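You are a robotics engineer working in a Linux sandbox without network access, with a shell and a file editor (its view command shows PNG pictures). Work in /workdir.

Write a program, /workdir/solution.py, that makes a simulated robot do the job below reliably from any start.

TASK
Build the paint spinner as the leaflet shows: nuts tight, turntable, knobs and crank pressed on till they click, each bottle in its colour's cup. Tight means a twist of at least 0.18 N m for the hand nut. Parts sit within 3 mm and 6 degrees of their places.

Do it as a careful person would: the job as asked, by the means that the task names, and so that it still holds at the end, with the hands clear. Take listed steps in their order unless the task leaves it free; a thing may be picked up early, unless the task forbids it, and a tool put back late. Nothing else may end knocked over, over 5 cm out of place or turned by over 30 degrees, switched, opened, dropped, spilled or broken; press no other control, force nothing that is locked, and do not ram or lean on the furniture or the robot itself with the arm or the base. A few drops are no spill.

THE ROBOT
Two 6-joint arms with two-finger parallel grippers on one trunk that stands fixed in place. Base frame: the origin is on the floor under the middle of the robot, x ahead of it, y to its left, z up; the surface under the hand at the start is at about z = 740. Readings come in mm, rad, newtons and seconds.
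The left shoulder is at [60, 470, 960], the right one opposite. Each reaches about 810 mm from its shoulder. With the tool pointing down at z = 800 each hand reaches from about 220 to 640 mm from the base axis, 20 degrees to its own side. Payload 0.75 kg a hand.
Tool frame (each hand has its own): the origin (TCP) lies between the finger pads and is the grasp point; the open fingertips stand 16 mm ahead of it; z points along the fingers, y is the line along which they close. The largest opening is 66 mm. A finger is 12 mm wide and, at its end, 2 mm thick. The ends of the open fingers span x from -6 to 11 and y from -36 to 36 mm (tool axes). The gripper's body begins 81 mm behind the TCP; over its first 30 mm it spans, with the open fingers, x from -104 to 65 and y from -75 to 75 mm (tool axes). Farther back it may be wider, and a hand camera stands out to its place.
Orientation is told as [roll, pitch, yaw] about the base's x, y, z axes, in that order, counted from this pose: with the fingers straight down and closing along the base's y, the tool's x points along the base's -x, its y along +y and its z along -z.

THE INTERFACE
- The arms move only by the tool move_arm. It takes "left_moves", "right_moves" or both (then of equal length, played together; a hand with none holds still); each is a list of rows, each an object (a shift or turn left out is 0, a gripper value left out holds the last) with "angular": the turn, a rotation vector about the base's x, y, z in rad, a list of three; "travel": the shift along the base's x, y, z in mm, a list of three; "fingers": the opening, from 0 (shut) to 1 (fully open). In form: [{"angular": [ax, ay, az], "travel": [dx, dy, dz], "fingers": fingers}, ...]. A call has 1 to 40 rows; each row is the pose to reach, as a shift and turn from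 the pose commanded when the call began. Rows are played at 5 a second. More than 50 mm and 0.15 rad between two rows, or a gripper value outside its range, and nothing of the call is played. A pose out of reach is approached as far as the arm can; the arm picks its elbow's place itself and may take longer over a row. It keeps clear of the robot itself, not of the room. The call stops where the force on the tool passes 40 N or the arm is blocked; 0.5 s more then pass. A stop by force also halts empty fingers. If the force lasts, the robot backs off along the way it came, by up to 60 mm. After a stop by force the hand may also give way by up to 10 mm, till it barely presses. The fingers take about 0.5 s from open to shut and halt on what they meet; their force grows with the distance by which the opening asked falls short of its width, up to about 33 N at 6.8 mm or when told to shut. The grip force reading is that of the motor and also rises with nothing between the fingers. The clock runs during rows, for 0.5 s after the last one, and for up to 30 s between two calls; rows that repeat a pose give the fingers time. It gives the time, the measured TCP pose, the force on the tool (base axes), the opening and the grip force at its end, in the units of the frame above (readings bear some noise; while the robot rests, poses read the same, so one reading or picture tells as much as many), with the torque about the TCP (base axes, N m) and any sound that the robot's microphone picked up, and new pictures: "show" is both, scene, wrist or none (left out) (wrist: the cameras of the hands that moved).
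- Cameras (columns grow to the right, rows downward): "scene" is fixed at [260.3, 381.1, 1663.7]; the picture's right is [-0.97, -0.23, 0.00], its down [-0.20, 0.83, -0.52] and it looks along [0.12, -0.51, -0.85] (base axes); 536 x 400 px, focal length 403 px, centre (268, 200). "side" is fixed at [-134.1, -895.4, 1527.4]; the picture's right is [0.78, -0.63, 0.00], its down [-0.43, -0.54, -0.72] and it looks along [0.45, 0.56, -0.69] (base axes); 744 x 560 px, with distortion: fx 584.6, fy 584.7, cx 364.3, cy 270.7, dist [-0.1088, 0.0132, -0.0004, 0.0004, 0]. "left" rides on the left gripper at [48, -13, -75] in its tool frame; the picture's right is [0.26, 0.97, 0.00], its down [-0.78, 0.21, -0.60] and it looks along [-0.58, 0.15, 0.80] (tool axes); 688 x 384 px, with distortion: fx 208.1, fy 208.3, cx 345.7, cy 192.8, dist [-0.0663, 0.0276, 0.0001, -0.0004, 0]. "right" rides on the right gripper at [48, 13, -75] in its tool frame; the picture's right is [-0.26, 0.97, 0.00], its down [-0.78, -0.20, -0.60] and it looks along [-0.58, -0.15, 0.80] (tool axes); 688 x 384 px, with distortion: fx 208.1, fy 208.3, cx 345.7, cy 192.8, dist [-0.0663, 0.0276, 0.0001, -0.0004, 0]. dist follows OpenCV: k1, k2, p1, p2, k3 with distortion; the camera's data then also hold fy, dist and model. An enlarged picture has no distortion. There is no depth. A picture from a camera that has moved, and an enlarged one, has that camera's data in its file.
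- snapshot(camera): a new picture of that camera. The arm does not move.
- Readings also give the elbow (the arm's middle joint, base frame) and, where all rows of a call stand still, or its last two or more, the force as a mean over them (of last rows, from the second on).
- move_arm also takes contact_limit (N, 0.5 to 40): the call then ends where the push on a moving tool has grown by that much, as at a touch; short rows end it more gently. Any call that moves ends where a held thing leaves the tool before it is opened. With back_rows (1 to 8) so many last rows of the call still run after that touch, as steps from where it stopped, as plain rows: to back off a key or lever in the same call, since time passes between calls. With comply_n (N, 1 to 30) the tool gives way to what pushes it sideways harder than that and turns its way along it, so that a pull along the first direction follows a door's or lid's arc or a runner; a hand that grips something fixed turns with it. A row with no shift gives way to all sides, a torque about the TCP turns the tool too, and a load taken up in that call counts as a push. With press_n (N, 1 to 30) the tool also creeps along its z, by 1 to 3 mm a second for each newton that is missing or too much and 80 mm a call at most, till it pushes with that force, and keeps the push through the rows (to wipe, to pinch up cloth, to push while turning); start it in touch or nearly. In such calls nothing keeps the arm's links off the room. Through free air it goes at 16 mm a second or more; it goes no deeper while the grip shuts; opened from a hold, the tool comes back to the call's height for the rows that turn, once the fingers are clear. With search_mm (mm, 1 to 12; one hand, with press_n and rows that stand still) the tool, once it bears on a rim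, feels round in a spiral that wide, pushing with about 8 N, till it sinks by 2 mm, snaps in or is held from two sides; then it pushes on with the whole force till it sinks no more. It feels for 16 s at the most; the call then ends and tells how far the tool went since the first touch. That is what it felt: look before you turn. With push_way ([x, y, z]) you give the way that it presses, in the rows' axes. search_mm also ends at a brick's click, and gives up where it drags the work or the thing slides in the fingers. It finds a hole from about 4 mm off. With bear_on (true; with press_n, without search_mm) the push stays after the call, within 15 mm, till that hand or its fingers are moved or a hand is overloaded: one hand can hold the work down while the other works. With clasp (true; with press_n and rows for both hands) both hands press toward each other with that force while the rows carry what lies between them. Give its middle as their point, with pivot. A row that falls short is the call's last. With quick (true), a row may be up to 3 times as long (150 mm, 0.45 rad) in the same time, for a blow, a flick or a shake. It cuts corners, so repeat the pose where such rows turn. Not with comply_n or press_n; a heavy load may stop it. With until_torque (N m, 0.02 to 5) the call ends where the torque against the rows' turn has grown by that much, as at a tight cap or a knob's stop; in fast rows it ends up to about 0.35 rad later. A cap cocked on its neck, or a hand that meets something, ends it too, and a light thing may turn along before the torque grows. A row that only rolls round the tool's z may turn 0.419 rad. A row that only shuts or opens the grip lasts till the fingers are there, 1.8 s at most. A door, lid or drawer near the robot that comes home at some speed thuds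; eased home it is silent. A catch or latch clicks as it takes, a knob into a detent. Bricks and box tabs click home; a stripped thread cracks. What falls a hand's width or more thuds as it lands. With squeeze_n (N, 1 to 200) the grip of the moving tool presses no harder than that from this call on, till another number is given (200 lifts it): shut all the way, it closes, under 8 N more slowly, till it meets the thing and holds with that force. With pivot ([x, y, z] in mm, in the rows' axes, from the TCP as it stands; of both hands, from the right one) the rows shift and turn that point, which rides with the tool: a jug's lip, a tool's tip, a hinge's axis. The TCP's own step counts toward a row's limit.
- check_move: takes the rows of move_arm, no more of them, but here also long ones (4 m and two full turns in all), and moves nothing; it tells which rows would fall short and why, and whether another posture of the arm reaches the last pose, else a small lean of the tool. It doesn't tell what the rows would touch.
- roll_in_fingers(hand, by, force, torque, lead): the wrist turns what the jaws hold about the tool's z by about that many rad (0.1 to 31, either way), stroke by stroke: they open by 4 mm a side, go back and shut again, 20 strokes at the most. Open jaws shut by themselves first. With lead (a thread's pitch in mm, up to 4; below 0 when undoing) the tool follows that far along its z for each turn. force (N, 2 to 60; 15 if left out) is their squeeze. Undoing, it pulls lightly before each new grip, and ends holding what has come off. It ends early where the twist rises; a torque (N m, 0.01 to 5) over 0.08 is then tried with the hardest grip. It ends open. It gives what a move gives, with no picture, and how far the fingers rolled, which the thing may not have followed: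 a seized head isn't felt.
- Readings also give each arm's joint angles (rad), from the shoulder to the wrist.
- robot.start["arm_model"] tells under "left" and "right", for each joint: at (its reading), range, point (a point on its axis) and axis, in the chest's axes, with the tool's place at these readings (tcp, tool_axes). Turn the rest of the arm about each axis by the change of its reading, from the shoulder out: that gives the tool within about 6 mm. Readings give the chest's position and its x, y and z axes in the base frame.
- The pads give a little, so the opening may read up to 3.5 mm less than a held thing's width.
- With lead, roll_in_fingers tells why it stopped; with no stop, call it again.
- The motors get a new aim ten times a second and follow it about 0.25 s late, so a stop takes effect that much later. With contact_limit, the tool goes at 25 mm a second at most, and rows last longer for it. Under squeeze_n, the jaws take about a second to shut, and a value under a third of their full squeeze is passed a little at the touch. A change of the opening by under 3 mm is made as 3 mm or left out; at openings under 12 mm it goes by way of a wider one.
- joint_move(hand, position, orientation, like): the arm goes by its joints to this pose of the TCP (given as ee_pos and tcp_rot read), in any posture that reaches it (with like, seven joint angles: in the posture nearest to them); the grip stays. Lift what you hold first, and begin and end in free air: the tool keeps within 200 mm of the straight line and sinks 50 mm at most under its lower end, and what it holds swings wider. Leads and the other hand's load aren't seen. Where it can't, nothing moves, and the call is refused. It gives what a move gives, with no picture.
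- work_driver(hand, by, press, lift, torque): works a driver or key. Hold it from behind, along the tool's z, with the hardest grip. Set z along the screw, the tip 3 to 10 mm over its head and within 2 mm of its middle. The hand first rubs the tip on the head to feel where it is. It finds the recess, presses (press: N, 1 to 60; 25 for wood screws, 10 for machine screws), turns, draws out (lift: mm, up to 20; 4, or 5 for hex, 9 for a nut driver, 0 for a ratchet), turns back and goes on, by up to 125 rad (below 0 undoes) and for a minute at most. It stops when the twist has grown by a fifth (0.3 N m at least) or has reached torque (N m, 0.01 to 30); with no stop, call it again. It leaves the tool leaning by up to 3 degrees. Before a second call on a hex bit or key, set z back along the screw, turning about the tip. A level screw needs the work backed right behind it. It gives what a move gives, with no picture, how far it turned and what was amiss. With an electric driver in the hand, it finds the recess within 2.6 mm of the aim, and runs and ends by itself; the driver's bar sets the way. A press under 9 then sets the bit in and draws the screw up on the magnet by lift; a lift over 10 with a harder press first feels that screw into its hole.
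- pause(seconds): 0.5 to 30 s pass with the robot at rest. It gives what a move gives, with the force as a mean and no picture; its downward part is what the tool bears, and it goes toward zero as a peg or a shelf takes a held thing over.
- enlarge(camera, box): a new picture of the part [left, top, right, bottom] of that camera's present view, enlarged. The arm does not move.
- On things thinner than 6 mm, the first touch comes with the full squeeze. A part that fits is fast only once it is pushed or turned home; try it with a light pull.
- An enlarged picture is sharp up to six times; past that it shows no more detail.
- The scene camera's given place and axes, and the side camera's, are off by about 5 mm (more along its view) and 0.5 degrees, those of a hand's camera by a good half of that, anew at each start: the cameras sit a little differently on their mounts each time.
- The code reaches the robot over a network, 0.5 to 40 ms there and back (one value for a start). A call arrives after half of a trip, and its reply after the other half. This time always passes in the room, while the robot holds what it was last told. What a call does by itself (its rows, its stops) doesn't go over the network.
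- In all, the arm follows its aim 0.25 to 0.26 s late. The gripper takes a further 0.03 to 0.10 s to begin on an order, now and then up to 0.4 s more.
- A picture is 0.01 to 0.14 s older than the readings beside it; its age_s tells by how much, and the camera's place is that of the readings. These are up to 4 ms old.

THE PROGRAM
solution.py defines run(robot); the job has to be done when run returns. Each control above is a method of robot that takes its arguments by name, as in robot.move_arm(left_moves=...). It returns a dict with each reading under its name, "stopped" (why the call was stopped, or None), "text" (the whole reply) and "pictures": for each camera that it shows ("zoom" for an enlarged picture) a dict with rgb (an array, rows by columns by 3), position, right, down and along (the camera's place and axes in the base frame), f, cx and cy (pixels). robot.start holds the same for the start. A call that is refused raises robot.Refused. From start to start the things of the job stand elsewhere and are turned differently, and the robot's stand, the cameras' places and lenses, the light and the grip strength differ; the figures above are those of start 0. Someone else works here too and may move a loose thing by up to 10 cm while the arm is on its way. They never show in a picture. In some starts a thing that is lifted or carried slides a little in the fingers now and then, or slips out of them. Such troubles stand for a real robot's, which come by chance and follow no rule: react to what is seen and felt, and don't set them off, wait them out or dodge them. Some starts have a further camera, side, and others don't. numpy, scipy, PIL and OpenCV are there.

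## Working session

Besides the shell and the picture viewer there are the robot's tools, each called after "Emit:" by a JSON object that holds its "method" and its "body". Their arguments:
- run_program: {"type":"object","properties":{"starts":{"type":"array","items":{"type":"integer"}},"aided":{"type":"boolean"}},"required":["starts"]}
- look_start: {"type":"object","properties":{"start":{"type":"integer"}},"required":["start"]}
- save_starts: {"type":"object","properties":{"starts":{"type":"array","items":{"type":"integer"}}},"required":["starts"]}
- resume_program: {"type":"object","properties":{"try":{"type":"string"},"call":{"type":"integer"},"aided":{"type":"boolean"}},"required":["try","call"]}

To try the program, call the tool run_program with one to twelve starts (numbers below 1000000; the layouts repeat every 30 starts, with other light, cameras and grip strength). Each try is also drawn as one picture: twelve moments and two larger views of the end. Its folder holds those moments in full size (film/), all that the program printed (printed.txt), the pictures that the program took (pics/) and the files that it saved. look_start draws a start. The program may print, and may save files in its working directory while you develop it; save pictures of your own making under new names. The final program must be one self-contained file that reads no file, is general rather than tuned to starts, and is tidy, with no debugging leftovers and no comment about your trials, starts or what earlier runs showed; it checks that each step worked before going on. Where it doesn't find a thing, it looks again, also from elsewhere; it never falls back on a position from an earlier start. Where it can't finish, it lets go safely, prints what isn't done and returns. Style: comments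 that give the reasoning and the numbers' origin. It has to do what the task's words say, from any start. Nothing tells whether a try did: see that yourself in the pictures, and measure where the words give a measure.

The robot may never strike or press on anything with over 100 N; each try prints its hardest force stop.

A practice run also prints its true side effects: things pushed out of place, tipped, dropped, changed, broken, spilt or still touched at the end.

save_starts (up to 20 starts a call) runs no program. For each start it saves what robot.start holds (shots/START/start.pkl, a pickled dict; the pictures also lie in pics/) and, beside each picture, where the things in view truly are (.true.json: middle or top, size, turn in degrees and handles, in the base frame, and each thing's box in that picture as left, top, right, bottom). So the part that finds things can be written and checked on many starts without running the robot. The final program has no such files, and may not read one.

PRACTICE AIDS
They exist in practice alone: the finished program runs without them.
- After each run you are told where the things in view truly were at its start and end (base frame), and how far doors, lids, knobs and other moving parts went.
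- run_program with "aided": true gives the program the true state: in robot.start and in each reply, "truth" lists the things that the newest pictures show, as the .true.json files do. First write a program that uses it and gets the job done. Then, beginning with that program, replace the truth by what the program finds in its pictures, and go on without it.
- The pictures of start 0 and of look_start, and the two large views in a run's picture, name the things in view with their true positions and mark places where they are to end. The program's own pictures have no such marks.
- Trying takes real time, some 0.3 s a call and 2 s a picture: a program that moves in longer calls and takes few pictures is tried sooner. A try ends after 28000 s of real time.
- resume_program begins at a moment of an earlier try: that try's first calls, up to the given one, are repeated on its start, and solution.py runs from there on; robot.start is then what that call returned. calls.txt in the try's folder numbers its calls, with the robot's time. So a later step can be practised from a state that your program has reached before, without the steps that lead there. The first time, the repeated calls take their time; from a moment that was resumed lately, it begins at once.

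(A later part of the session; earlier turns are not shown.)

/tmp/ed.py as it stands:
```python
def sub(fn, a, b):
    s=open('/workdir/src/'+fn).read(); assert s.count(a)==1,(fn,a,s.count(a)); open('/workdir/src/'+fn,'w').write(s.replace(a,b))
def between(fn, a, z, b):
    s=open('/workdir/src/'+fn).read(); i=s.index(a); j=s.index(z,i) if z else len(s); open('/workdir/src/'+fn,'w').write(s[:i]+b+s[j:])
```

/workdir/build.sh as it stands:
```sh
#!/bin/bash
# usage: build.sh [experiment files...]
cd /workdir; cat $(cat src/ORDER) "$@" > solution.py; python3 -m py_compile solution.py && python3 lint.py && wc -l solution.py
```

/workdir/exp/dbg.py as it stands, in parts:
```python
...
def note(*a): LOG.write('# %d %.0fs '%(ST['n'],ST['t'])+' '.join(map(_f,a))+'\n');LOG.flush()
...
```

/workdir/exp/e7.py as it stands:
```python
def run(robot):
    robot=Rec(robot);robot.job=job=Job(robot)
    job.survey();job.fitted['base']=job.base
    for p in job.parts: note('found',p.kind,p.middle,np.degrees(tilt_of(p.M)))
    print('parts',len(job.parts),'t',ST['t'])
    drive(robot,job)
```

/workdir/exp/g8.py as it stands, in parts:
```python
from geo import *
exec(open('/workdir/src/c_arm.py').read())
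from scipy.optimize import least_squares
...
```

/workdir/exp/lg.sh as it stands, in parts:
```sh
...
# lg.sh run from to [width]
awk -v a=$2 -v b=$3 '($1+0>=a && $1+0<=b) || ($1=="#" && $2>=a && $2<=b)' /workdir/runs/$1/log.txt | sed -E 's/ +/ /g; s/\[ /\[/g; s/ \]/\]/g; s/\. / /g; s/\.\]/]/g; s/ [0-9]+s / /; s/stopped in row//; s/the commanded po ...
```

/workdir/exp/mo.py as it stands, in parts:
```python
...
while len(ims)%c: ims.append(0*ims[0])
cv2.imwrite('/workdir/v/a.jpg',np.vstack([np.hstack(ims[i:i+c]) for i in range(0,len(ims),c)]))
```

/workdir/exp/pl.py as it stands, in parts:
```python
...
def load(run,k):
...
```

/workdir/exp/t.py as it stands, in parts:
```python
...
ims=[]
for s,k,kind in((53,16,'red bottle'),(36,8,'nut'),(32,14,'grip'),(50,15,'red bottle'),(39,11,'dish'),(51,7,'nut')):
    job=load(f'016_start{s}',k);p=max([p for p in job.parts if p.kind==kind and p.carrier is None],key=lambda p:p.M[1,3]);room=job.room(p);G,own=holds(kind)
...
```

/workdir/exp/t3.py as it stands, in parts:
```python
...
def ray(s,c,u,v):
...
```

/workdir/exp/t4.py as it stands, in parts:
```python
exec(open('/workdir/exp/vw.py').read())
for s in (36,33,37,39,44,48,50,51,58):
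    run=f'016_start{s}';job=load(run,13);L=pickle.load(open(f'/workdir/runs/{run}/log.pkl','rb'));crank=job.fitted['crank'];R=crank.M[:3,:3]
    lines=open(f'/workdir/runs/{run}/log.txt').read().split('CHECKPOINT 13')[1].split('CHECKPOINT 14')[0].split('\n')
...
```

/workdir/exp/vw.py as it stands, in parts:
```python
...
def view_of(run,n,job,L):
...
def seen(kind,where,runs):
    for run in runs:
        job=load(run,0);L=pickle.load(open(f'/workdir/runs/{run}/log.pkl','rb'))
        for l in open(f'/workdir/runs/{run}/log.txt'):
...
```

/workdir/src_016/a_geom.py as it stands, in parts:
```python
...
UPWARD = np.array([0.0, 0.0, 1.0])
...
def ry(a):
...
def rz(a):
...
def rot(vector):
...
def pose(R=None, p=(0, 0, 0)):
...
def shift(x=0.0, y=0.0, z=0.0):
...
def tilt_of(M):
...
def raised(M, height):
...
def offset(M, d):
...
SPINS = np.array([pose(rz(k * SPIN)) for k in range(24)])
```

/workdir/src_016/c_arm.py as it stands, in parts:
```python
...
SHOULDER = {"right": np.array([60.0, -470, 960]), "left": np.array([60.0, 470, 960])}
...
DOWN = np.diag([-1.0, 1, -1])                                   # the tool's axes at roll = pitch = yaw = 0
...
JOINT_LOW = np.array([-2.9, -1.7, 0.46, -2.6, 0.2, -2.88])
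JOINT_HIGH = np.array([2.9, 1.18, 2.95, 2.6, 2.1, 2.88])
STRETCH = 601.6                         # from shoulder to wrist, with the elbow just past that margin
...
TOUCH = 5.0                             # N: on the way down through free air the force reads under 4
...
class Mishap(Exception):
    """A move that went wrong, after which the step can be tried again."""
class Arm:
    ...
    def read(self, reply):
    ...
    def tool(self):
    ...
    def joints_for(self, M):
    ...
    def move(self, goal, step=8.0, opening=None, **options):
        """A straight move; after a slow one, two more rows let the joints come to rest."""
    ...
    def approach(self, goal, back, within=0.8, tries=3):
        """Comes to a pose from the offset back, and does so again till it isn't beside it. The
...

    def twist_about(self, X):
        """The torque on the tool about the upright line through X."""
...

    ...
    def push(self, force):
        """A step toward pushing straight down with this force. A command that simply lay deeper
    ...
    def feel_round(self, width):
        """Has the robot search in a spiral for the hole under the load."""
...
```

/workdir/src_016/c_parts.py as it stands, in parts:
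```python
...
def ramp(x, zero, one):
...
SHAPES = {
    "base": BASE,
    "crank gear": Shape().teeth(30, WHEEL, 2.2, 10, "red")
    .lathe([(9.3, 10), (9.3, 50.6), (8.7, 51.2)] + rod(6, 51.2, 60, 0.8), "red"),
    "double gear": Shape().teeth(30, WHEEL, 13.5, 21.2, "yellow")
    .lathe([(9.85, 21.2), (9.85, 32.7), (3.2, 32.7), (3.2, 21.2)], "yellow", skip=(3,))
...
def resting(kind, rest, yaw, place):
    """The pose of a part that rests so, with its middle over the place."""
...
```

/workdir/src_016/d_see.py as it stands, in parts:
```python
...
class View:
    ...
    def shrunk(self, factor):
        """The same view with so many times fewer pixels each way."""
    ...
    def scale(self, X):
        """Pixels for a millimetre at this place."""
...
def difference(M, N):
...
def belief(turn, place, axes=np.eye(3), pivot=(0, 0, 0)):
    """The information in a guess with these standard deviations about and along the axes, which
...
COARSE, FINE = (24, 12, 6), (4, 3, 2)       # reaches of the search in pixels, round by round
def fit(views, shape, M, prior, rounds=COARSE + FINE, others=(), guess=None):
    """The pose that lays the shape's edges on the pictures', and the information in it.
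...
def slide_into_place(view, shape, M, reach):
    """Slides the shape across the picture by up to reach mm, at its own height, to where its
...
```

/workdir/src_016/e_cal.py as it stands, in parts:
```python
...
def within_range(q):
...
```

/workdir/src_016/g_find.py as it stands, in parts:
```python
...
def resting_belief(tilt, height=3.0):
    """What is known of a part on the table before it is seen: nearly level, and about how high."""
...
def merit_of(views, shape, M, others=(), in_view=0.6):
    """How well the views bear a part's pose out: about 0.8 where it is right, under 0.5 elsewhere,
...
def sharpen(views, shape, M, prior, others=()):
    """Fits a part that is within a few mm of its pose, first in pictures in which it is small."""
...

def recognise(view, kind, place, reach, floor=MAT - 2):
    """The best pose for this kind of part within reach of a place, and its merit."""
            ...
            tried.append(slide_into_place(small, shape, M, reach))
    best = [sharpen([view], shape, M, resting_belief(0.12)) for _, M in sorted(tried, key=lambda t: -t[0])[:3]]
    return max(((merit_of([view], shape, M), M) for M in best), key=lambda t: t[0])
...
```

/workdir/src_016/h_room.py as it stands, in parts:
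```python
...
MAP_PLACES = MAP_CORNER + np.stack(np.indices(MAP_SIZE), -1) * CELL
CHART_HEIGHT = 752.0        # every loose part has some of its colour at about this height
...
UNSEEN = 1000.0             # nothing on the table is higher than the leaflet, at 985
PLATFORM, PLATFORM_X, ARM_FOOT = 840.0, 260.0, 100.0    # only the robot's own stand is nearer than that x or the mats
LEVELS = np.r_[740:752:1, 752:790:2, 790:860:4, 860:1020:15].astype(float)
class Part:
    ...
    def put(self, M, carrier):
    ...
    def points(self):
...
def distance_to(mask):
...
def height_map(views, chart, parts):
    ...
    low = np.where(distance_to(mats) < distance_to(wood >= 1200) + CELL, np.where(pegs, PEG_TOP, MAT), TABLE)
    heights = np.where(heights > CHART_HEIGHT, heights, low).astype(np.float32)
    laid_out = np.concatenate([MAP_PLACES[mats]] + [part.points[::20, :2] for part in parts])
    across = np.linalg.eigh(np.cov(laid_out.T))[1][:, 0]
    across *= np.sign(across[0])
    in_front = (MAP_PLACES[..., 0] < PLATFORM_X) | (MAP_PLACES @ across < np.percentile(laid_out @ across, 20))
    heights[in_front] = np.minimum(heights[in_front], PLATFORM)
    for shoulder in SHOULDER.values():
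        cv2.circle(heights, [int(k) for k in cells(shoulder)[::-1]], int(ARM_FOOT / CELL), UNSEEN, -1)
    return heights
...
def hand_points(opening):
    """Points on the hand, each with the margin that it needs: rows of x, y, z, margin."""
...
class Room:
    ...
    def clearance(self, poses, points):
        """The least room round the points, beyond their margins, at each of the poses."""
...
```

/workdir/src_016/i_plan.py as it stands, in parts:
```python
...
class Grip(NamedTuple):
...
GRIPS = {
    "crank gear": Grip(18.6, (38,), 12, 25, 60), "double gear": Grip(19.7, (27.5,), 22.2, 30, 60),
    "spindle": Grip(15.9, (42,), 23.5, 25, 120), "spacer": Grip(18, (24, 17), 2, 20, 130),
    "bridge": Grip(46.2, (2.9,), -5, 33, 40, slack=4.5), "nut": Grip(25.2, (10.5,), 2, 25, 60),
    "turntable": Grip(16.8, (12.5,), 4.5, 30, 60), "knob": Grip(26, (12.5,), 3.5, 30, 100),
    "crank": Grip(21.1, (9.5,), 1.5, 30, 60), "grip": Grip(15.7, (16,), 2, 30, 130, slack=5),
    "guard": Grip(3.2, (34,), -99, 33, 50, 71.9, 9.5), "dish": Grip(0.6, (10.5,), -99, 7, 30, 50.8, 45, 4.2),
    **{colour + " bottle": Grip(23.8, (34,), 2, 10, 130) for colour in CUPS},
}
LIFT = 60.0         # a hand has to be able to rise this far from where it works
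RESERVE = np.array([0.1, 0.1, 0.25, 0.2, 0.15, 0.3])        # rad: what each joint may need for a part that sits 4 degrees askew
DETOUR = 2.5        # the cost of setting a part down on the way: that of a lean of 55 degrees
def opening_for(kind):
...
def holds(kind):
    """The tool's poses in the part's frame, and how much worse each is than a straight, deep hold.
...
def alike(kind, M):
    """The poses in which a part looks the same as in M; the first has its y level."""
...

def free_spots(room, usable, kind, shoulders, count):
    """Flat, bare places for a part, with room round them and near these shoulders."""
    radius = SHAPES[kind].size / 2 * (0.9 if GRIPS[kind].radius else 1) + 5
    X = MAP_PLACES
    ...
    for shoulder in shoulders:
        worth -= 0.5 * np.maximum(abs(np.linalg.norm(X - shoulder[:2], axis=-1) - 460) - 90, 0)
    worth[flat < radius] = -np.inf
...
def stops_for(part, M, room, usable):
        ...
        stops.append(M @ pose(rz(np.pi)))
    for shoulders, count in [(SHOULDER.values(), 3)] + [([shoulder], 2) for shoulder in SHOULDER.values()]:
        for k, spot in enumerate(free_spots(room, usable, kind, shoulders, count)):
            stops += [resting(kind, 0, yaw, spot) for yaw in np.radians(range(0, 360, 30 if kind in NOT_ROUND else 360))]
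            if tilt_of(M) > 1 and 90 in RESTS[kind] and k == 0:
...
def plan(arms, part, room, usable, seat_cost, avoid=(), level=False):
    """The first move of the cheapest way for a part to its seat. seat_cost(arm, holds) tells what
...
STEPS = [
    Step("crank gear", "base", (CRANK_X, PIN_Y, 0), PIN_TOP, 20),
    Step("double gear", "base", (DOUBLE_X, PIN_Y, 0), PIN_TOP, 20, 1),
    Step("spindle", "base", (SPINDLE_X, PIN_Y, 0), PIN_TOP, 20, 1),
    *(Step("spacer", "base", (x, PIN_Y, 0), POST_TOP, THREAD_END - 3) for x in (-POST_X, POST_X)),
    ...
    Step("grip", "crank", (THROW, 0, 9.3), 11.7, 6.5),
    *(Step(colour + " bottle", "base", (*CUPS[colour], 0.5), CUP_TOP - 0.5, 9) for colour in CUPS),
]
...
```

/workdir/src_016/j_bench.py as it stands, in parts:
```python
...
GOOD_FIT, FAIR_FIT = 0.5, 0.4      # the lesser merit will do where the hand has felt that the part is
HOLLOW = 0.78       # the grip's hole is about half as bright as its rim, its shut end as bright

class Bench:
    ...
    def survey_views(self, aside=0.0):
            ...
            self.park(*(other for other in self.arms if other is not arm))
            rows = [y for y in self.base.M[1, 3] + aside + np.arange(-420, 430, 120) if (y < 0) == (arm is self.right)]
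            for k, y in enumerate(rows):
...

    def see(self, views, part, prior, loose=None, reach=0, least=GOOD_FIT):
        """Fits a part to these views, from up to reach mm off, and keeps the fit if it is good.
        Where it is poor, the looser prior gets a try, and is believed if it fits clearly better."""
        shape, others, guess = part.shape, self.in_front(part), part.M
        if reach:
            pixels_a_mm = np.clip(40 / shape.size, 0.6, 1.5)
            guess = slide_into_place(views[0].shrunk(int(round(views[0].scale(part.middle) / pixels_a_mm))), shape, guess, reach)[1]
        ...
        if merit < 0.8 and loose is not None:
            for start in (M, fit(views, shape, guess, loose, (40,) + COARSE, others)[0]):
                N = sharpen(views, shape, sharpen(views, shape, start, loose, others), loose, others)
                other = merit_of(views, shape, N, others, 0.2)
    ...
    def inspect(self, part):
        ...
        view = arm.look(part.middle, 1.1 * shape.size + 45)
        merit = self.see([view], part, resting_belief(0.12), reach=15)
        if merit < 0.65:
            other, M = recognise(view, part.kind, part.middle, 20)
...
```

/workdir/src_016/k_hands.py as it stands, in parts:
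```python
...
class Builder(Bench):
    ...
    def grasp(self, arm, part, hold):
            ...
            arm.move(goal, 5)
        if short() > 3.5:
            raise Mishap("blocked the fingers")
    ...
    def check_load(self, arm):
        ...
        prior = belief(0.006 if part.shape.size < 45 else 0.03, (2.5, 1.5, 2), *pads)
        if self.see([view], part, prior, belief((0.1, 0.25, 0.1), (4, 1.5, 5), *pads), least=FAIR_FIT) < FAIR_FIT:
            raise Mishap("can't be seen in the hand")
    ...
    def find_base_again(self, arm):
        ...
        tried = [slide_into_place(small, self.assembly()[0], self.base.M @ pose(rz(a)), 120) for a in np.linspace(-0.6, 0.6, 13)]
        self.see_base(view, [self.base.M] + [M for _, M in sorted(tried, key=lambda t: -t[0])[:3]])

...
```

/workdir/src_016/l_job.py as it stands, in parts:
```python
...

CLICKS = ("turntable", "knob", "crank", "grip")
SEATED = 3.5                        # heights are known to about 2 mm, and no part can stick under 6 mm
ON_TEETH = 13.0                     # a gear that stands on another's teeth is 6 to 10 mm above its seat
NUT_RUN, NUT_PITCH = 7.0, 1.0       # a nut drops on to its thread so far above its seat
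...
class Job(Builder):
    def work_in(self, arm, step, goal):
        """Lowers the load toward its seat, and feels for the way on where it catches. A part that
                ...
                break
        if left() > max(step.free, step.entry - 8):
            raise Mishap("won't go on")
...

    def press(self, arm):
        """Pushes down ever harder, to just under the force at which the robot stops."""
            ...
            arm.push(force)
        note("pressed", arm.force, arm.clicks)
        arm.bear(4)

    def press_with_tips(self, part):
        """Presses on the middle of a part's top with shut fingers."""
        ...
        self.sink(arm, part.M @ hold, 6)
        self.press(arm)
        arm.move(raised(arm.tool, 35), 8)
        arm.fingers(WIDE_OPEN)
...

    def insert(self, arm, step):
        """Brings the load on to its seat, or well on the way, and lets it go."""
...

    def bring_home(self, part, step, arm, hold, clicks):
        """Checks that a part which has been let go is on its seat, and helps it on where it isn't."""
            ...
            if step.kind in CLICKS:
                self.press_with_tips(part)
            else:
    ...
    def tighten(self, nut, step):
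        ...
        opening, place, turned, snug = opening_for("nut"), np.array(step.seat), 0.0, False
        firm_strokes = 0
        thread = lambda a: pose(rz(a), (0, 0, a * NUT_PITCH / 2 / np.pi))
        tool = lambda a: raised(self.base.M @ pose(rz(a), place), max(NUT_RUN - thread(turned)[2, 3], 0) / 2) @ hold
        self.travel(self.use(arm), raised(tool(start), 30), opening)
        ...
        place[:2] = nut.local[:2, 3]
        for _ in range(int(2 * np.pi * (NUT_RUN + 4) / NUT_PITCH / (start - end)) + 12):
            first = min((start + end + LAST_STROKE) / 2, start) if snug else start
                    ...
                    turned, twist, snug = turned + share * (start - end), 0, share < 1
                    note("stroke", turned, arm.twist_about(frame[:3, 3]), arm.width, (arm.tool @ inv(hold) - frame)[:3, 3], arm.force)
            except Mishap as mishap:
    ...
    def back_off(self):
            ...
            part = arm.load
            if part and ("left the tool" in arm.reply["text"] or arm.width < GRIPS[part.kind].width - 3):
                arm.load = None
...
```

```bash
cd /workdir
sed -i 's/cut -c1-${4:-170}$/cut -c1-${4:-170} | head -${5:-70}/' exp/lg.sh
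cat > /tmp/e1.py <<'E'
exec(open('/workdir/exp/ed.py').read())
sub('h_room.py',"PLATFORM, PLATFORM_X, ARM_FOOT = 840.0, 260.0, 100.0    # only the robot's own stand is nearer than that x or the mats",
"STAND, STAND_X, ARM_FOOT = 840.0, 186.0, 100.0      # the top and front edge of the robot's stand; the arms' feet on it")
between('h_room.py',"    heights = np.where(heights > CHART_HEIGHT, heights, low)","    for shoulder in SHOULDER.values():",
'''    laid_out = np.concatenate([MAP_PLACES[mats]] + [part.points[::20, :2] for part in parts])
    across = np.linalg.eigh(np.cov(laid_out.T))[1][:, 0]
    across *= np.sign(across[0])
    in_front = MAP_PLACES @ across < np.percentile(laid_out @ across, 20)       # the table's edge and the gap before it
    heights = np.where((heights == CHART_HEIGHT) | in_front | (distance_to(mats) < 12), low, heights).astype(np.float32)
    heights[(MAP_PLACES[..., 0] < STAND_X) & (abs(MAP_PLACES[..., 1]) < SHOULDER["left"][1] + ARM_FOOT)] = STAND
''')
sub('j_bench.py',"np.arange(-420, 430, 120)","np.arange(-420, 550, 120)")
sub('j_bench.py',"HOLLOW = 0.78       # the grip's hole is about half as bright as its rim, its shut end as bright","HOLLOW = 0.6        # the grip's hole is a quarter as bright as its rim, its shut end about as bright")
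sub('i_plan.py','"knob": Grip(26, (12.5,), 3.5, 30, 100)','"knob": Grip(26, (13.5,), 6, 30, 100)')
sub('i_plan.py','Grip(15.7, (16,), 2, 30, 130, slack=5)','Grip(15.7, (16, 21, 10), 2, 30, 150, slack=5)')
sub('i_plan.py','Grip(23.8, (34,), 2, 10, 130)','Grip(23.8, (34, 18), 2, 10, 160)')
sub('i_plan.py','Grip(18, (24, 17), 2, 20, 130)','Grip(18, (24, 17, 9), 2, 20, 150)')
between('i_plan.py',"def free_spots","    radius = SHAPES",'''def free_spots(room, usable, kind, shoulders, count, band=(370, 550)):
    """Flat, bare places for a part, with room round them and within a band of distances from these shoulders."""
''')
sub('i_plan.py',"        worth -= 0.5 * np.maximum(abs(np.linalg.norm(X - shoulder[:2], axis=-1) - 460) - 90, 0)",
"        reach = np.linalg.norm(X - shoulder[:2], axis=-1)\n        worth -= abs(reach - np.clip(reach, *band)) * 90 / np.ptp(band)")
between('i_plan.py',"    for shoulders, count in [(SHOULDER","            stops += [resting(kind, 0",
'''    wishes = [(SHOULDER.values(), 3)] + [([shoulder], 2) for shoulder in SHOULDER.values()]
    for shoulder in SHOULDER.values():      # a hand that is stretched out flat can only come a little nearer
        reach = np.linalg.norm((part.middle - shoulder)[:2])
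        if 660 < reach < 850:
            wishes += [([shoulder], 2, (reach - nearer - 20, reach - nearer)) for nearer in (45, 90)]
    for wish in wishes:
        for k, spot in enumerate(free_spots(room, usable, kind, *wish)):
''')
E
python3 /tmp/e1.py; ./build.sh exp/dbg.py exp/e7.py; cat > exp/t5.py <<'E'
exec(open('/workdir/exp/vw.py').read())
for s,k,kind in((53,16,'red bottle'),(32,14,'grip'),(50,15,'red bottle'),(50,16,'red bottle'),(36,13,'grip'),(36,14,'red bottle')):
    job=load(f'016_start{s}',k);P=[p for p in job.parts if p.kind==kind and p.carrier is None]
    if not P: continue
    p=P[0];room=job.room(p);t=time.time()
    step=[s for s in STEPS if s.kind==kind][0];seats=seats_for(step,job.fitted[step.host].M,job.base.M)
    print(s,kind,p.middle,np.degrees(tilt_of(p.M)).round())
    for _ in range(4):
        try: m=plan(job.arms,p,room,job.usable,lambda arm,G:seat_costs(arm,room,step,seats,G).min(1))
        except Mishap as e: print('   ',e);break
        print('   %.1f'%m.cost,m.arm.side,np.degrees(tilt_of(m.hold@pose(DOWN))).round(),m.hold[:3,3],None if m.stop is None else (m.stop[:3,3],np.degrees(tilt_of(m.stop)).round()),'%.0fs'%(time.time()-t))
        if m.stop is None: break
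        p.put(m.stop,None)
E
python3 exp/t5.py 2>&1 | tail -30
```

```text
2409 solution.py
53 red bottle [ 799.41 -384.52  778.53] 1.0
   7.6 right 50.0 [-10.2   -1.52  43.96] None 1s
32 grip [ 378.78 -448.87  754.24] 90.0
   6.2 right 70.0 [-12.67  -3.31  26.83] None 2s
50 red bottle [ 785.05 -382.75  751.58] 90.0
   11.1 right 140.0 [-9.61 -2.6   7.69] (array([ 454. , -390.5,  757.9]), np.float64(90.0)) 2s
   2.0 right 40.0 [-7.19  0.   41.02] None 2s
50 red bottle [ 785.05 -382.75  751.58] 90.0
   11.8 right 140.0 [-9.61 -2.6   7.69] (array([ 454. , -390.5,  757.9]), np.float64(90.0)) 2s
   2.6 right 40.0 [-7.19  0.   41.02] None 2s
36 grip [ 708.25 -586.55  748.54] 85.0
   9.9 right 80.0 [-12.05   6.95  24.47] (array([328.31,  59.69, 753.85]), np.float64(90.0)) 2s
   3.0 right 50.0 [-10.22   0.    28.27] None 2s
Traceback (most recent call last):
  File "/workdir/exp/t5.py", line 3, in <module>
    job=load(f'016_start{s}',k);P=[p for p in job.parts if p.kind==kind and p.carrier is None]
  File "<string>", line 4, in load
  File "<string>", line 2396, in restore
FileNotFoundError: [Errno 2] No such file or directory: '/workdir/runs/016_start36/ck_14.pkl'
```

```bash
cd /workdir && cat > exp/t6.py <<'E'
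exec(open('/workdir/exp/vw.py').read())
job=load('016_start53',16);kind='red bottle';p=[p for p in job.parts if p.kind==kind][0];room=job.room(p)
step=[s for s in STEPS if s.kind==kind][0];seats=seats_for(step,job.fitted[step.host].M,job.base.M)
SC={a.side:seat_costs(a,room,step,seats,holds(kind)[0]).min(1) for a in job.arms}
for rest,yaw in((0,0),(90,0),(90,45),(90,90),(90,135),(90,180),(90,225),(90,270),(90,315)):
  print(rest,yaw,end=': ')
  for x in (770,790,803,815,830,845):
    p.put(resting(kind,rest,np.radians(yaw),np.array([x,-400,740.])),None);o=[]
    for _ in range(4):
        try: m=plan(job.arms,p,room,job.usable,lambda arm,G:SC[arm.side])
        except Mishap as e: o.append('X');break
        o.append('%.0f'%m.cost)
        if m.stop is None: break
        p.put(m.stop,None)
    print(x,'>'.join(o),end=' | ')
  print()
E
python3 exp/t6.py 2>&1 | tail -12
```

```text
0 0: 770 3 | 790 6 | 803 X | 815 X | 830 X | 845 X | 
90 0: 770 12>3 | 790 14>4 | 803 16>4 | 815 X | 830 X | 845 X | 
90 45: 770 13>3 | 790 X | 803 X | 815 X | 830 X | 845 X | 
90 90: 770 X | 790 X | 803 X | 815 X | 830 X | 845 X | 
90 135: 770 X | 790 X | 803 X | 815 X | 830 X | 845 X | 
90 180: 770 5 | 790 X | 803 X | 815 X | 830 X | 845 X | 
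90 225: 770 X | 790 X | 803 X | 815 X | 830 X | 845 X | 
90 270: 770 X | 790 X | 803 X | 815 X | 830 X | 845 X | 
90 315: 770 X | 790 X | 803 X | 815 X | 830 X | 845 X | 
```

```bash
cd /workdir && cat > exp/t7.py <<'E'
exec(open('/workdir/exp/vw.py').read())
job=load('016_start53',16);kind='red bottle';p=[p for p in job.parts if p.kind==kind][0];room=job.room(p);G,own=holds(kind);arm=job.right
step=[s for s in STEPS if s.kind==kind][0];seats=seats_for(step,job.fitted[step.host].M,job.base.M)
SC=seat_costs(arm,room,step,seats,G).min(1);lean=np.round(np.degrees(np.arctan2(G[:,0,2],-G[:,2,2]))).astype(int)
print('seat',sorted(set(lean[SC<99].tolist())),arm.offset)
for rest,yaw,x in((0,0,803),(0,0,830),(0,0,750),(0,0,700),(90,90,770),(90,180,790),(90,135,770)):
    M=resting(kind,rest,np.radians(yaw),np.array([x,-400,740.]));T=alike(kind,M)[None]@G[:,None];F=T.reshape(-1,4,4)
    q=arm.joints_for(F);a=within_range(q);b=a&within_range(arm.joints_for(raised(F,60)));c=np.full(len(F),-99.);far=(q[:,2]>0.3);c[far]=room.clearance(F[far],hand_points(opening_for(kind)))
    L=lambda m:sorted(set(lean[m.reshape(len(G),-1).any(1)].tolist()))
    print(rest,yaw,x,'range',L(a),'lift',L(b),'clear',L(b&(c>=0)),'any clear',L((c>=0)&(q[:,2]>0.46)))
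E
python3 exp/t7.py 2>&1 | tail -12 | sed 's/, / /g'| cut -c1-520
```

```text
seat [-50 -40 -30 -20 20 30 40 50 60 70] [ 0.01  0.01 -0.01 -0.06  0.03  0.02]
0 0 803 range [] lift [] clear [] any clear [50 60]
0 0 830 range [] lift [] clear [] any clear [60]
0 0 750 range [-80 -70 -60 -50 -40 -30 30 40 50 60 70 80] lift [-80 -70 -60 -50 -40 -30 30 40 50 60 70 80] clear [-40 -30 30 40 50 60] any clear [-40 -30 30 40 50 60]
0 0 700 range [-90 -80 -70 -60 -50 -40 -30 -20 20 30 40 50 60 70 80 90] lift [-90 -80 -70 -60 -50 -40 -30 -20 20 30 40 50 60 70 80 90] clear [-40 -30 -20 20 30 40 50 60] any clear [-40 -30 -20 20 30 40 50 60]
90 90 770 range [-110 -100 -90 -80 70 80 90 100 110] lift [-110 -100 -90 -80 70 80 90 100 110] clear [] any clear []
90 180 790 range [] lift [] clear [] any clear [-50 -40]
90 135 770 range [-70 -60 -50 -40 40 50 60 70] lift [-70 -60 -50 -40 40 50 60 70] clear [] any clear [-40]
```

```bash
cd /workdir && python3 - <<'E'
import pickle
s=pickle.load(open('/workdir/shots/0/start.pkl','rb'))['arm_model']['right']
print([j['range'] for j in s['joints']])
E
cat > /tmp/e2.py <<'E'
exec(open('/workdir/exp/ed.py').read())
sub('c_arm.py',"[2.9, 1.18, 2.95","[2.9, 1.23, 2.95")
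sub('i_plan.py',"RESERVE = np.array([0.1, 0.1,","RESERVE = np.array([0.1, 0.15,")
sub('i_plan.py','Grip(23.8, (34, 18), 2, 10, 160)','Grip(23.8, (34, 41, 18), 2, 10, 160)')
E
python3 /tmp/e2.py; ./build.sh exp/dbg.py exp/e7.py; python3 exp/t6.py 2>&1 | tail -12; grep -n "def within_range" -A4 src/*.py
```

```text
2409 solution.py
0 0: 770 3 | 790 5 | 803 6 | 815 9 | 830 X | 845 X | 
90 0: 770 12>3 | 790 13>3 | 803 15>4 | 815 16>4 | 830 X | 845 X | 
90 45: 770 12>3 | 790 X | 803 X | 815 X | 830 X | 845 X | 
90 90: 770 X | 790 X | 803 X | 815 X | 830 X | 845 X | 
90 135: 770 X | 790 X | 803 X | 815 X | 830 X | 845 X | 
90 180: 770 4 | 790 6 | 803 7 | 815 X | 830 X | 845 X | 
90 225: 770 5 | 790 X | 803 X | 815 X | 830 X | 845 X | 
90 270: 770 X | 790 X | 803 X | 815 X | 830 X | 845 X | 
90 315: 770 X | 790 X | 803 X | 815 X | 830 X | 845 X | 
src/e_cal.py:76:def within_range(q):
src/e_cal.py-77-    return ((q > JOINT_LOW) & (q < JOINT_HIGH)).all(-1)
src/e_cal.py-78-
src/e_cal.py-79-
src/e_cal.py-80-# Where the wrist goes for the calibration, well above all things on the table: its distance fromTraceback (most recent call last):
  File "<stdin>", line 3, in <module>
KeyError: 'joints'
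```

```bash
cd /workdir && python3 - <<'E' | cut -c1-400
import pickle
s=pickle.load(open('/workdir/shots/0/start.pkl','rb'))['arm_model']['right']
print(s['range'])
E
```

```text
[[-3.05433, 3.05433], [-1.81514, 1.22173], [0.0, 0.0], [0.03491, 3.10669], [-3.05433, 3.05433], [-1.8326, 2.19911], [-3.05433, 3.05433]]
```

```bash
cd /workdir && sed -i 's/\[2.9, 1.23, 2.95/[2.9, 1.215, 2.95/' src/c_arm.py && ./build.sh exp/dbg.py exp/e7.py; sed -i 's/((0,0),(90,0),.*):$/((0,0),(90,0)):/; s/(770,790,803,815,830,845)/(790,803,808,812,816,820)/' exp/t6.py; python3 exp/t6.py 2>&1 | tail -3; sed -n '/^def belief/,/^$/p' src/*.py; sed -n '/^def agreement/,/^def /p' src/d_see.py
```

```text
2409 solution.py
0 0: 790 5 | 803 7 | 808 8 | 812 X | 816 10 | 820 X | 
90 0: 790 13>3 | 803 15>4 | 808 15>4 | 812 16>4 | 816 17>4 | 820 X | 
def belief(turn, place, axes=np.eye(3), pivot=(0, 0, 0)):
    """The information in a guess with these standard deviations about and along the axes, which
    pass through a pivot at that offset from the shape's origin."""
    A = adjoint(pose(None, -np.array(pivot))).T @ np.kron(np.eye(2), axes)
    return A @ np.diag(1 / np.r_[np.broadcast_to(turn, 3), np.broadcast_to(place, 3)] ** 2.0) @ A.T

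def agreement(view, shape, M, others=()):
    """The shares of the edges that the picture bears out, of the outline at which the colour
    ends, and of the shape that is in view."""
    edges = Edges(view, shape, M, others)
    if edges.outline.sum() < 6:
        return 0.0, 0.0, 0.0
    slack = np.clip(0.45 * view.scale(M[:3, 3]), 0.9, 2.5)
    found, weight = edges.by_gradient(view, 3)
    inner, outer = view.colours_at(edges.names, edges.across([-1.2 - slack, 1.2 + slack]))[edges.outline].T
    borne_out = (abs(found) < slack) * (weight > 0) * ramp(edges.along_grain(view, edges.uv), 0, 0.5)
    return np.mean(borne_out), np.mean(inner - outer), edges.share


def swing_into_place(view, shape, M, angle):
```

```bash
cd /workdir && cat > exp/sl.py <<'E'
import re,glob,sys
for r in sorted(sum([glob.glob(f'/workdir/runs/{a}_*') for a in sys.argv[1:]],[])):
    try: L=open(r+'/log.txt').read().split('\n')
    except: continue
    for l in L:
        m=re.match(r'# \d+ \S+ plan (\D+) ',l)
        if m: kind=m[1]
        m=re.match(r'(\d+) (\d+)s . (\S+) .* p\[(.*?)\]',l)
        if m and m[3]=='fingers<grasp': t0=int(m[2]);p0=list(map(float,m[4].split()))
        if m and 'left the tool' in l: print(r[-11:],m[1],kind,m[3],int(m[2])-t0,'s',[round(float(a)-b) for a,b in zip(m[4].split(),p0)])
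E
python3 exp/sl.py 012 013 014 015 016 | head -40
```

```text
Traceback (most recent call last):
  File "/workdir/exp/sl.py", line 10, in <module>
    if m and 'left the tool' in l: print(r[-11:],m[1],kind,m[3],int(m[2])-t0,'s',[round(float(a)-b) for a,b in zip(m[4].split(),p0)])
                                                                          ^^
NameError: name 't0' is not defined
```

```bash
cd /workdir && sed -i "s/m\[3\]=='fingers<grasp'/m[3] in('fingers<grasp','fingers<take')/" exp/sl.py; python3 exp/sl.py 014 015 016 | head -40
```

```text
014_start24 410 nut tighten<drive 245 s [176, -132, 42]
/015_start0 949 nut run_down<tighten 587 s [168, -418, 51]
015_start11 341 bridge travel<bring_over 6 s [-2, 3, 98]
015_start14 147 double gear travel<bring_over 5 s [0, 0, 54]
016_start33 1062 guard take<fetch 3 s [1, 1, 32]
016_start37 1044 red bottle take<fetch 3 s [0, -1, 28]
016_start41 197 double gear travel<bring_over 5 s [-2, 1, 55]
016_start41 1075 crank travel<look_from_above 37 s [136, 317, 164]
016_start48 300 bridge take<fetch 3 s [0, 0, 27]
016_start50 1191 red bottle travel<set_down 6 s [0, -1, 121]
```

```bash
cd /workdir && cat > /tmp/e3.py <<'E'
exec(open('/workdir/exp/ed.py').read())
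sub('j_bench.py',"reach=0, least=GOOD_FIT):","reach=0, least=GOOD_FIT, tipped=()):")
sub('j_bench.py','''Where it is poor, the looser prior gets a try, and is believed if it fits clearly better."""''',
'''Where it is poor, the looser prior gets a try, if need be from the tipped poses, and is
        believed if it fits clearly better."""''')
sub('j_bench.py',"(40,) + COARSE, others)[0]):\n                N =","(40,) + COARSE, others)[0], *tipped * int(merit < GOOD_FIT)):\n                N =")
sub('j_bench.py',"        merit = self.see([view], part, resting_belief(0.12), reach=15)\n",
'''        cocked = [part.M @ pose(rot(angle * axis)) for angle in (0.3, 0.55) for axis in SPINS[::3, :3, 0]]
        merit = self.see([view], part, resting_belief(0.12), resting_belief(0.2, 5), 15, tipped=cocked)
''')
sub('k_hands.py',"""        if self.see([view], part, prior, belief((0.1, 0.25, 0.1), (4, 1.5, 5), *pads), least=FAIR_FIT) < FAIR_FIT:""",
"""        swung = [tool @ shift(z=9) @ pose(ry(a)) @ shift(z=-9) @ part.local for a in (-0.9, -0.6, -0.3, 0.3, 0.6, 0.9)]
        if self.see([view], part, prior, belief((0.1, 0.25, 0.1), (4, 1.5, 5), *pads), 0, FAIR_FIT, swung) < FAIR_FIT:""")
sub('k_hands.py',"if short() > 3.5:","if short() > 5:")
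sub('l_job.py','''CLICKS = ("turntable", "knob", "crank", "grip")
''','''CLICKS = ("turntable", "knob", "crank", "grip")
PECKED = ("grip", "bottle")         # a search that rubs would turn the crank, or tip a lightly held bottle
''')
between('l_job.py',"    def work_in(","        if left() > max(step.free",'''    def peck(self, arm, step, goal):
        """Lowers the load at the likeliest places round the goal, one by one, till it enters.
        Returns how far above the goal it is held up."""
        places = np.c_[np.indices((17, 17)).reshape(2, -1).T / 2 - 4, np.zeros(17 ** 2)]
        chance, aim = np.exp(-(places ** 2).sum(1) / (2 * 1.6 ** 2)), goal      # sight is good to about 1.6 mm
        for _ in range(12):
            tried = (arm.tool - goal)[:3, 3] * (1, 1, 0)
            height = self.sink(arm, aim)
            note("pecked", tried, height)
            if height < step.entry - 5:
                return height
            chance *= 0.1 + ramp(np.linalg.norm(places - tried, axis=1), 0.5, 2)
            aim = offset(goal, places[chance.argmax()])
            arm.move(raised(aim, height + 13), 8)
            arm.approach(raised(aim, height + 3), 10 * UPWARD, tries=2)
        raise Mishap("won't go on")

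    def work_in(self, arm, step, goal):
        """Lowers the load toward its seat, and feels for the way on where it catches. A part that
        has entered and then jams is only held crooked: it slides home as soon as it is let go."""
        clicks, pecked = self.clicks(), step.kind.endswith(PECKED)
        height = self.peck(arm, step, goal) if pecked else self.sink(arm, goal)
        note("sunk", height, (arm.tool - goal)[:2, 3])
        seat_level = goal[2, 3] + np.clip(height - step.entry, 0, 4)        # a touch on the rim tells that best
        left = lambda: arm.tool[2, 3] - seat_level
        for _ in range(3):
            if (before := left()) > step.free and not pecked:
                arm.feel_round(3)
                note("searched", left())
            if left() > before - 1.5:
                break
        if height > step.free and left() > step.entry - 20 and self.clicks() == clicks:
            self.check_load(arm)            # the hand also sinks when its load swings between the pads
            if tilt_of(arm.load.M) > 0.14:
                raise Mishap("has tipped in the fingers")
''')
sub('i_plan.py',"CUP_TOP - 0.5, 9) for","CUP_TOP - 0.5, 4.5) for")
between('l_job.py',"    def press(self, arm):","        note(\"pressed\"",'''    def press(self, arm, clicks):
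        """Pushes down ever harder till there are more clicks than these, or the robot would soon stop."""
        for force in (12, 17, 21, 24, 27, 29, 31, 31):
            if self.clicks() == clicks:
                arm.push(force)
''')
sub('l_job.py',"def press_with_tips(self, part):","def press_with_tips(self, part, clicks):")
sub('l_job.py',"        self.press(arm)\n        arm.move(raised(arm.tool, 35), 8)","        self.press(arm, clicks)\n        arm.move(raised(arm.tool, 35), 8)")
sub('l_job.py',"self.press_with_tips(part)","self.press_with_tips(part, clicks)")
between('l_job.py',"    def insert(self","    def bring_home",'''    def comes_free(self, arm):
        """Lifts the load a little, unless it has left the hand or sticks where it is."""
        if arm.lost_load():
            return False
        before = arm.tool
        arm.move(raised(before, 15), 5)
        if arm.force[2] > -1.5 * TOUCH:
            return True
        arm.move(before, 5)
        return False

    def insert(self, arm, step):
        """Brings the load on to its seat, or well on the way, and lets it go."""
        goal, clicks = self.bring_over(arm, step), self.clicks()
        note("over", (arm.tool - goal)[:3, 3], np.degrees(difference(arm.tool, goal)[:3]))
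        try:
            if step.kind == "dish":
                self.sink(arm, goal, 0.5)
                self.check_load(arm)
            elif step.kind == "guard":
                self.lower_guard(arm, step, goal)
            else:
                self.work_in(arm, step, goal)
            if step.kind in CLICKS:
                self.press(arm, clicks)
        except Mishap as mishap:
            note("insert:", mishap)
            if self.clicks() == clicks and self.comes_free(arm):
                raise
        self.let_go(arm, self.base)

''')
sub('l_job.py','''            if part and ("left the tool" in arm.reply["text"] or arm.width < GRIPS[part.kind].width - 3):''','''            if part and arm.lost_load():''')
sub('c_arm.py','''    def twist_about(self, X):''','''    def lost_load(self):
        return "left the tool" in self.reply["text"] or self.width < GRIPS[self.load.kind].width - 4

    def twist_about(self, X):''')
sub('l_job.py',"        firm_strokes = 0\n","        firm_strokes, lift = 0, 2.0 * (hold[2, 2] < -0.99)      # upright fingers come nearest to the bridge\n")
sub('l_job.py',"place), max(NUT_RUN - thread(turned)[2, 3], 0) / 2) @ hold","place), lift + max(NUT_RUN - thread(turned)[2, 3], 0) / 2) @ hold")
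sub('l_job.py',"(start - end)) + 12):","(start - end)) + 30):")
sub('l_job.py','''                    note("stroke",''','''                    lift = min(lift + (arm.force[2] > TOUCH - 1), 4.5)        # the fingertips scrape on the bridge
                    note("stroke",''')
E
python3 /tmp/e3.py; ./build.sh exp/dbg.py exp/e7.py; grep -n "def rot\b\|def rot(" -A3 src/a_geom.py
```

```text
2456 solution.py
33:def rot(vector):
34-    return cv2.Rodrigues(np.array(vector, float))[0]
35-
36-
```

```bash
cd /workdir && rm -f v/a.jpg /tmp/o*.jpg; cat > exp/t8.py <<'E'
exec(open('/workdir/exp/vw.py').read())
for s,k,kind,n,at,yaw in((53,12,'crank',1902,(637.33,-114.42,800.59),-90),(53,12,'crank',1902,(637.33,-114.42,800.59),90),(53,14,'blue bottle',2065,(668.93,-203.94,757.47),0)):
    run=f'016_start{s}';job=load(run,k);L=pickle.load(open(f'/workdir/runs/{run}/log.pkl','rb'));part=[p for p in job.parts if p.kind==kind][0]
    part.put(pose(job.base.M[:3,:3]@rz(np.radians(yaw)),at),None);view=view_of(run,n,job,L);t=time.time()
    cocked = [part.M @ pose(rot(angle * axis)) for angle in (0.3, 0.55) for axis in SPINS[::3, :3, 0]]
    merit = job.see([view], part, resting_belief(0.12), resting_belief(0.2, 5), 15, tipped=cocked)
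    print(kind,merit,np.degrees(tilt_of(part.M)),part.M[:3,3],time.time()-t)
cv2.imwrite('/workdir/v/a.jpg',np.hstack([cv2.imread(f)[:,150:-150] for f in sorted(glob.glob('/tmp/o*.jpg'))]))
E
python3 exp/t8.py 2>&1 | tail
```

```text
crank 0.3611325446179543 0.26946896196741676 [ 637.33 -114.42  800.59] 1.5631122589111328
crank 0.7589656917206243 26.822764429834034 [ 636.41 -116.1   804.72] 1.4712469577789307
blue bottle 0.311786912795258 0.20819268277796463 [ 668.93 -203.94  757.47] 1.1269721984863281
```

View /workdir/v/a.jpg

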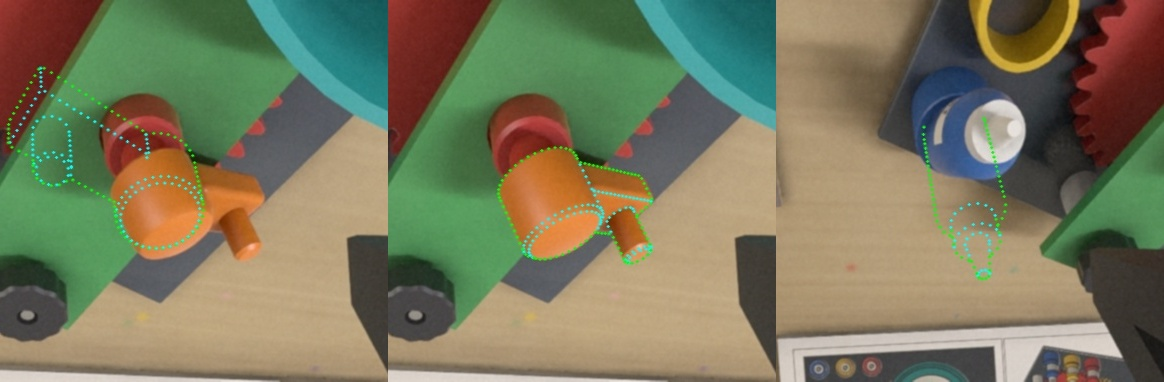

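```bash
cd /workdir && rm -f v/a.jpg /tmp/o*.jpg; cat > /tmp/e4.py <<'E'
exec(open('/workdir/exp/ed.py').read())
between('j_bench.py',"        if reach:\n            pixels_a_mm","                N = sharpen",'''        coarse = lambda: views[0].shrunk(int(round(views[0].scale(part.middle) / np.clip(40 / shape.size, 0.6, 1.5))))
        if reach:
            guess = slide_into_place(coarse(), shape, guess, reach)[1]
        M = sharpen(views, shape, guess, prior, others)
        merit = merit_of(views, shape, M, others, 0.2)
        if merit < 0.8 and loose is not None:
            starts = [M, fit(views, shape, guess, loose, (40,) + COARSE, others)[0]]
            if merit < GOOD_FIT:
                starts += best_of([slide_into_place(coarse(), shape, N, 5) for N in tipped], 4)
            for start in starts:
''')
sub('j_bench.py',"for angle in (0.3, 0.55) for axis in SPINS[::3, :3, 0]]","for angle in (0.25, 0.45, 0.65) for axis in SPINS[::2, :3, 0]]")
sub('g_find.py',"def recognise(view",'''def best_of(tried, count):
    """The poses with the highest scores, from pairs of score and pose."""
    return [M for _, M in sorted(tried, key=lambda pair: -pair[0])[:count]]


def recognise(view''')
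sub('g_find.py',"for _, M in sorted(tried, key=lambda t: -t[0])[:3]]","for M in best_of(tried, 3)]")
sub('k_hands.py',"[M for _, M in sorted(tried, key=lambda t: -t[0])[:3]])","best_of(tried, 3))")
E
python3 /tmp/e4.py; ./build.sh exp/dbg.py exp/e7.py; sed -i 's/for angle in (0.3, 0.55) for axis in SPINS\[::3/for angle in (0.25, 0.45, 0.65) for axis in SPINS[::2/' exp/t8.py; python3 exp/t8.py 2>&1 | tail; sed -n '/def shrunk/,/^$/p' src/d_see.py
```

```text
2464 solution.py
crank 0.3611325446179543 0.26946896196741676 [ 637.33 -114.42  800.59] 0.6011209487915039
crank 0.7632984872502163 26.81398760358112 [ 636.39 -116.11  804.73] 0.5590391159057617
blue bottle 0.7183780907239831 34.61300133520173 [ 670.36 -204.25  762.81] 0.4382975101470947
    def shrunk(self, factor):
        """The same view with so many times fewer pixels each way."""
        if factor <= 1:
            return self
        if factor not in self.maps:
            small = self.maps[factor] = copy.copy(self)
            small.size, small.maps = self.size // factor, {}
            small.maps["rgb"], small.hidden = (
                cv2.resize(image[:small.size[1] * factor, :small.size[0] * factor], tuple(small.size), interpolation=cv2.INTER_AREA)
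                for image in (self.rgb, self.hidden))
            small.f, small.centre = self.f / factor, (self.centre + 0.5) / factor - 0.5
        self.maps[factor].pose, self.maps[factor].eye = self.pose, self.eye
        return self.maps[factor]
```

```bash
cd /workdir && rm -f v/a.png; sed -i 's/-420, 550, 120/-420, 430, 120/' solution.py; cat exp/replay.py > /tmp/rp.py; cat >> /tmp/rp.py <<'E'
h=job.room().heights;im=cv2.applyColorMap(np.clip((h-735)*2,0,255).astype(np.uint8),cv2.COLORMAP_TURBO);im[h>=990]=255;cv2.imwrite('/workdir/v/a.png',im[::-1,::-1])
E
python3 /tmp/rp.py 015_start0 2>&1 | tail -5; ./build.sh exp/dbg.py exp/e7.py
```

```text
17 4.6321865038590815 344.78515625 38.650986019 103419 113846
2464 solution.py
```

View /workdir/v/a.png

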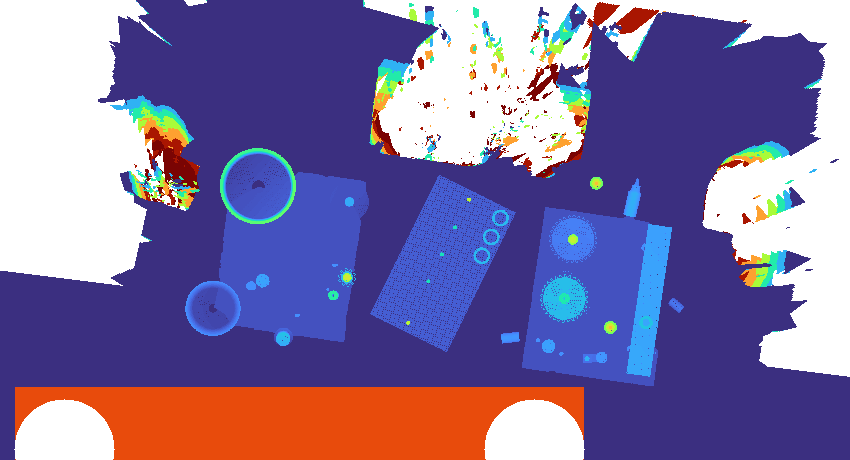

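```bash
cd /workdir && cat >> exp/t3.py <<'E'
for s,c,u,v in((0,'scene',552,118),(0,'side',437,458),(21,'scene',300,520)):
    p,d=ray(s,c,u,v);print(p+d*(832-p[2])/d[2])
E
python3 exp/t3.py | tail -3
```

```text
[ 182.32375615 -590.83680635  832.        ]
[ 175.08787001 -600.55250573  832.        ]
[ 175.18498314 -608.08578494  832.        ]
```

```bash
cd /workdir && cat > /tmp/e5.py <<'E'
exec(open('/workdir/exp/ed.py').read())
sub('h_room.py',"STAND, STAND_X, ARM_FOOT = 840.0, 186.0, 100.0      # the top and front edge of the robot's stand; the arms' feet on it",
"STAND, ARM_FOOT = (186, 610, 840), 100      # a front corner of the robot's stand; the radius of each arm's foot")
sub('h_room.py','''heights[(MAP_PLACES[..., 0] < STAND_X) & (abs(MAP_PLACES[..., 1]) < SHOULDER["left"][1] + ARM_FOOT)] = STAND''','''heights[(abs(MAP_PLACES) < STAND[:2]).all(-1)] = STAND[2]''')
E
python3 /tmp/e5.py; ./build.sh exp/dbg.py exp/e7.py; cat exp/s2.sh
```

```text
2464 solution.py
#!/bin/bash
# usage: s2.sh run starts... : only the steps that were not plain
r=$1; shift
for s in "$@"; do echo "== $s"; grep -E "^# [0-9]+ [0-9]+s (CHECK|plan|sunk|searched|turned|mishap|seen on|pressed)" runs/${r}_start$s/log.txt | awk '{k=$4; if(k=="CHECKPOINT"){printf "\n%s@%s",$5,$2} else if(k=="plan"){printf " P:%s",substr($5,1,5)} else if(k=="seen"){printf " SEEN%s",$7} else if(k=="pressed"){printf " pr"} else if(k=="mishap"){printf " !%s%s%s",$5,$6,$7} else printf " %s%.0f",substr(k,1,2),$5}' | grep -E '!|SEEN.*SEEN|tu.*tu|su.* su' | sed -E 's/( ![^ ]+)(\1)+/\1*/g' | cut -c1-200; done
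```

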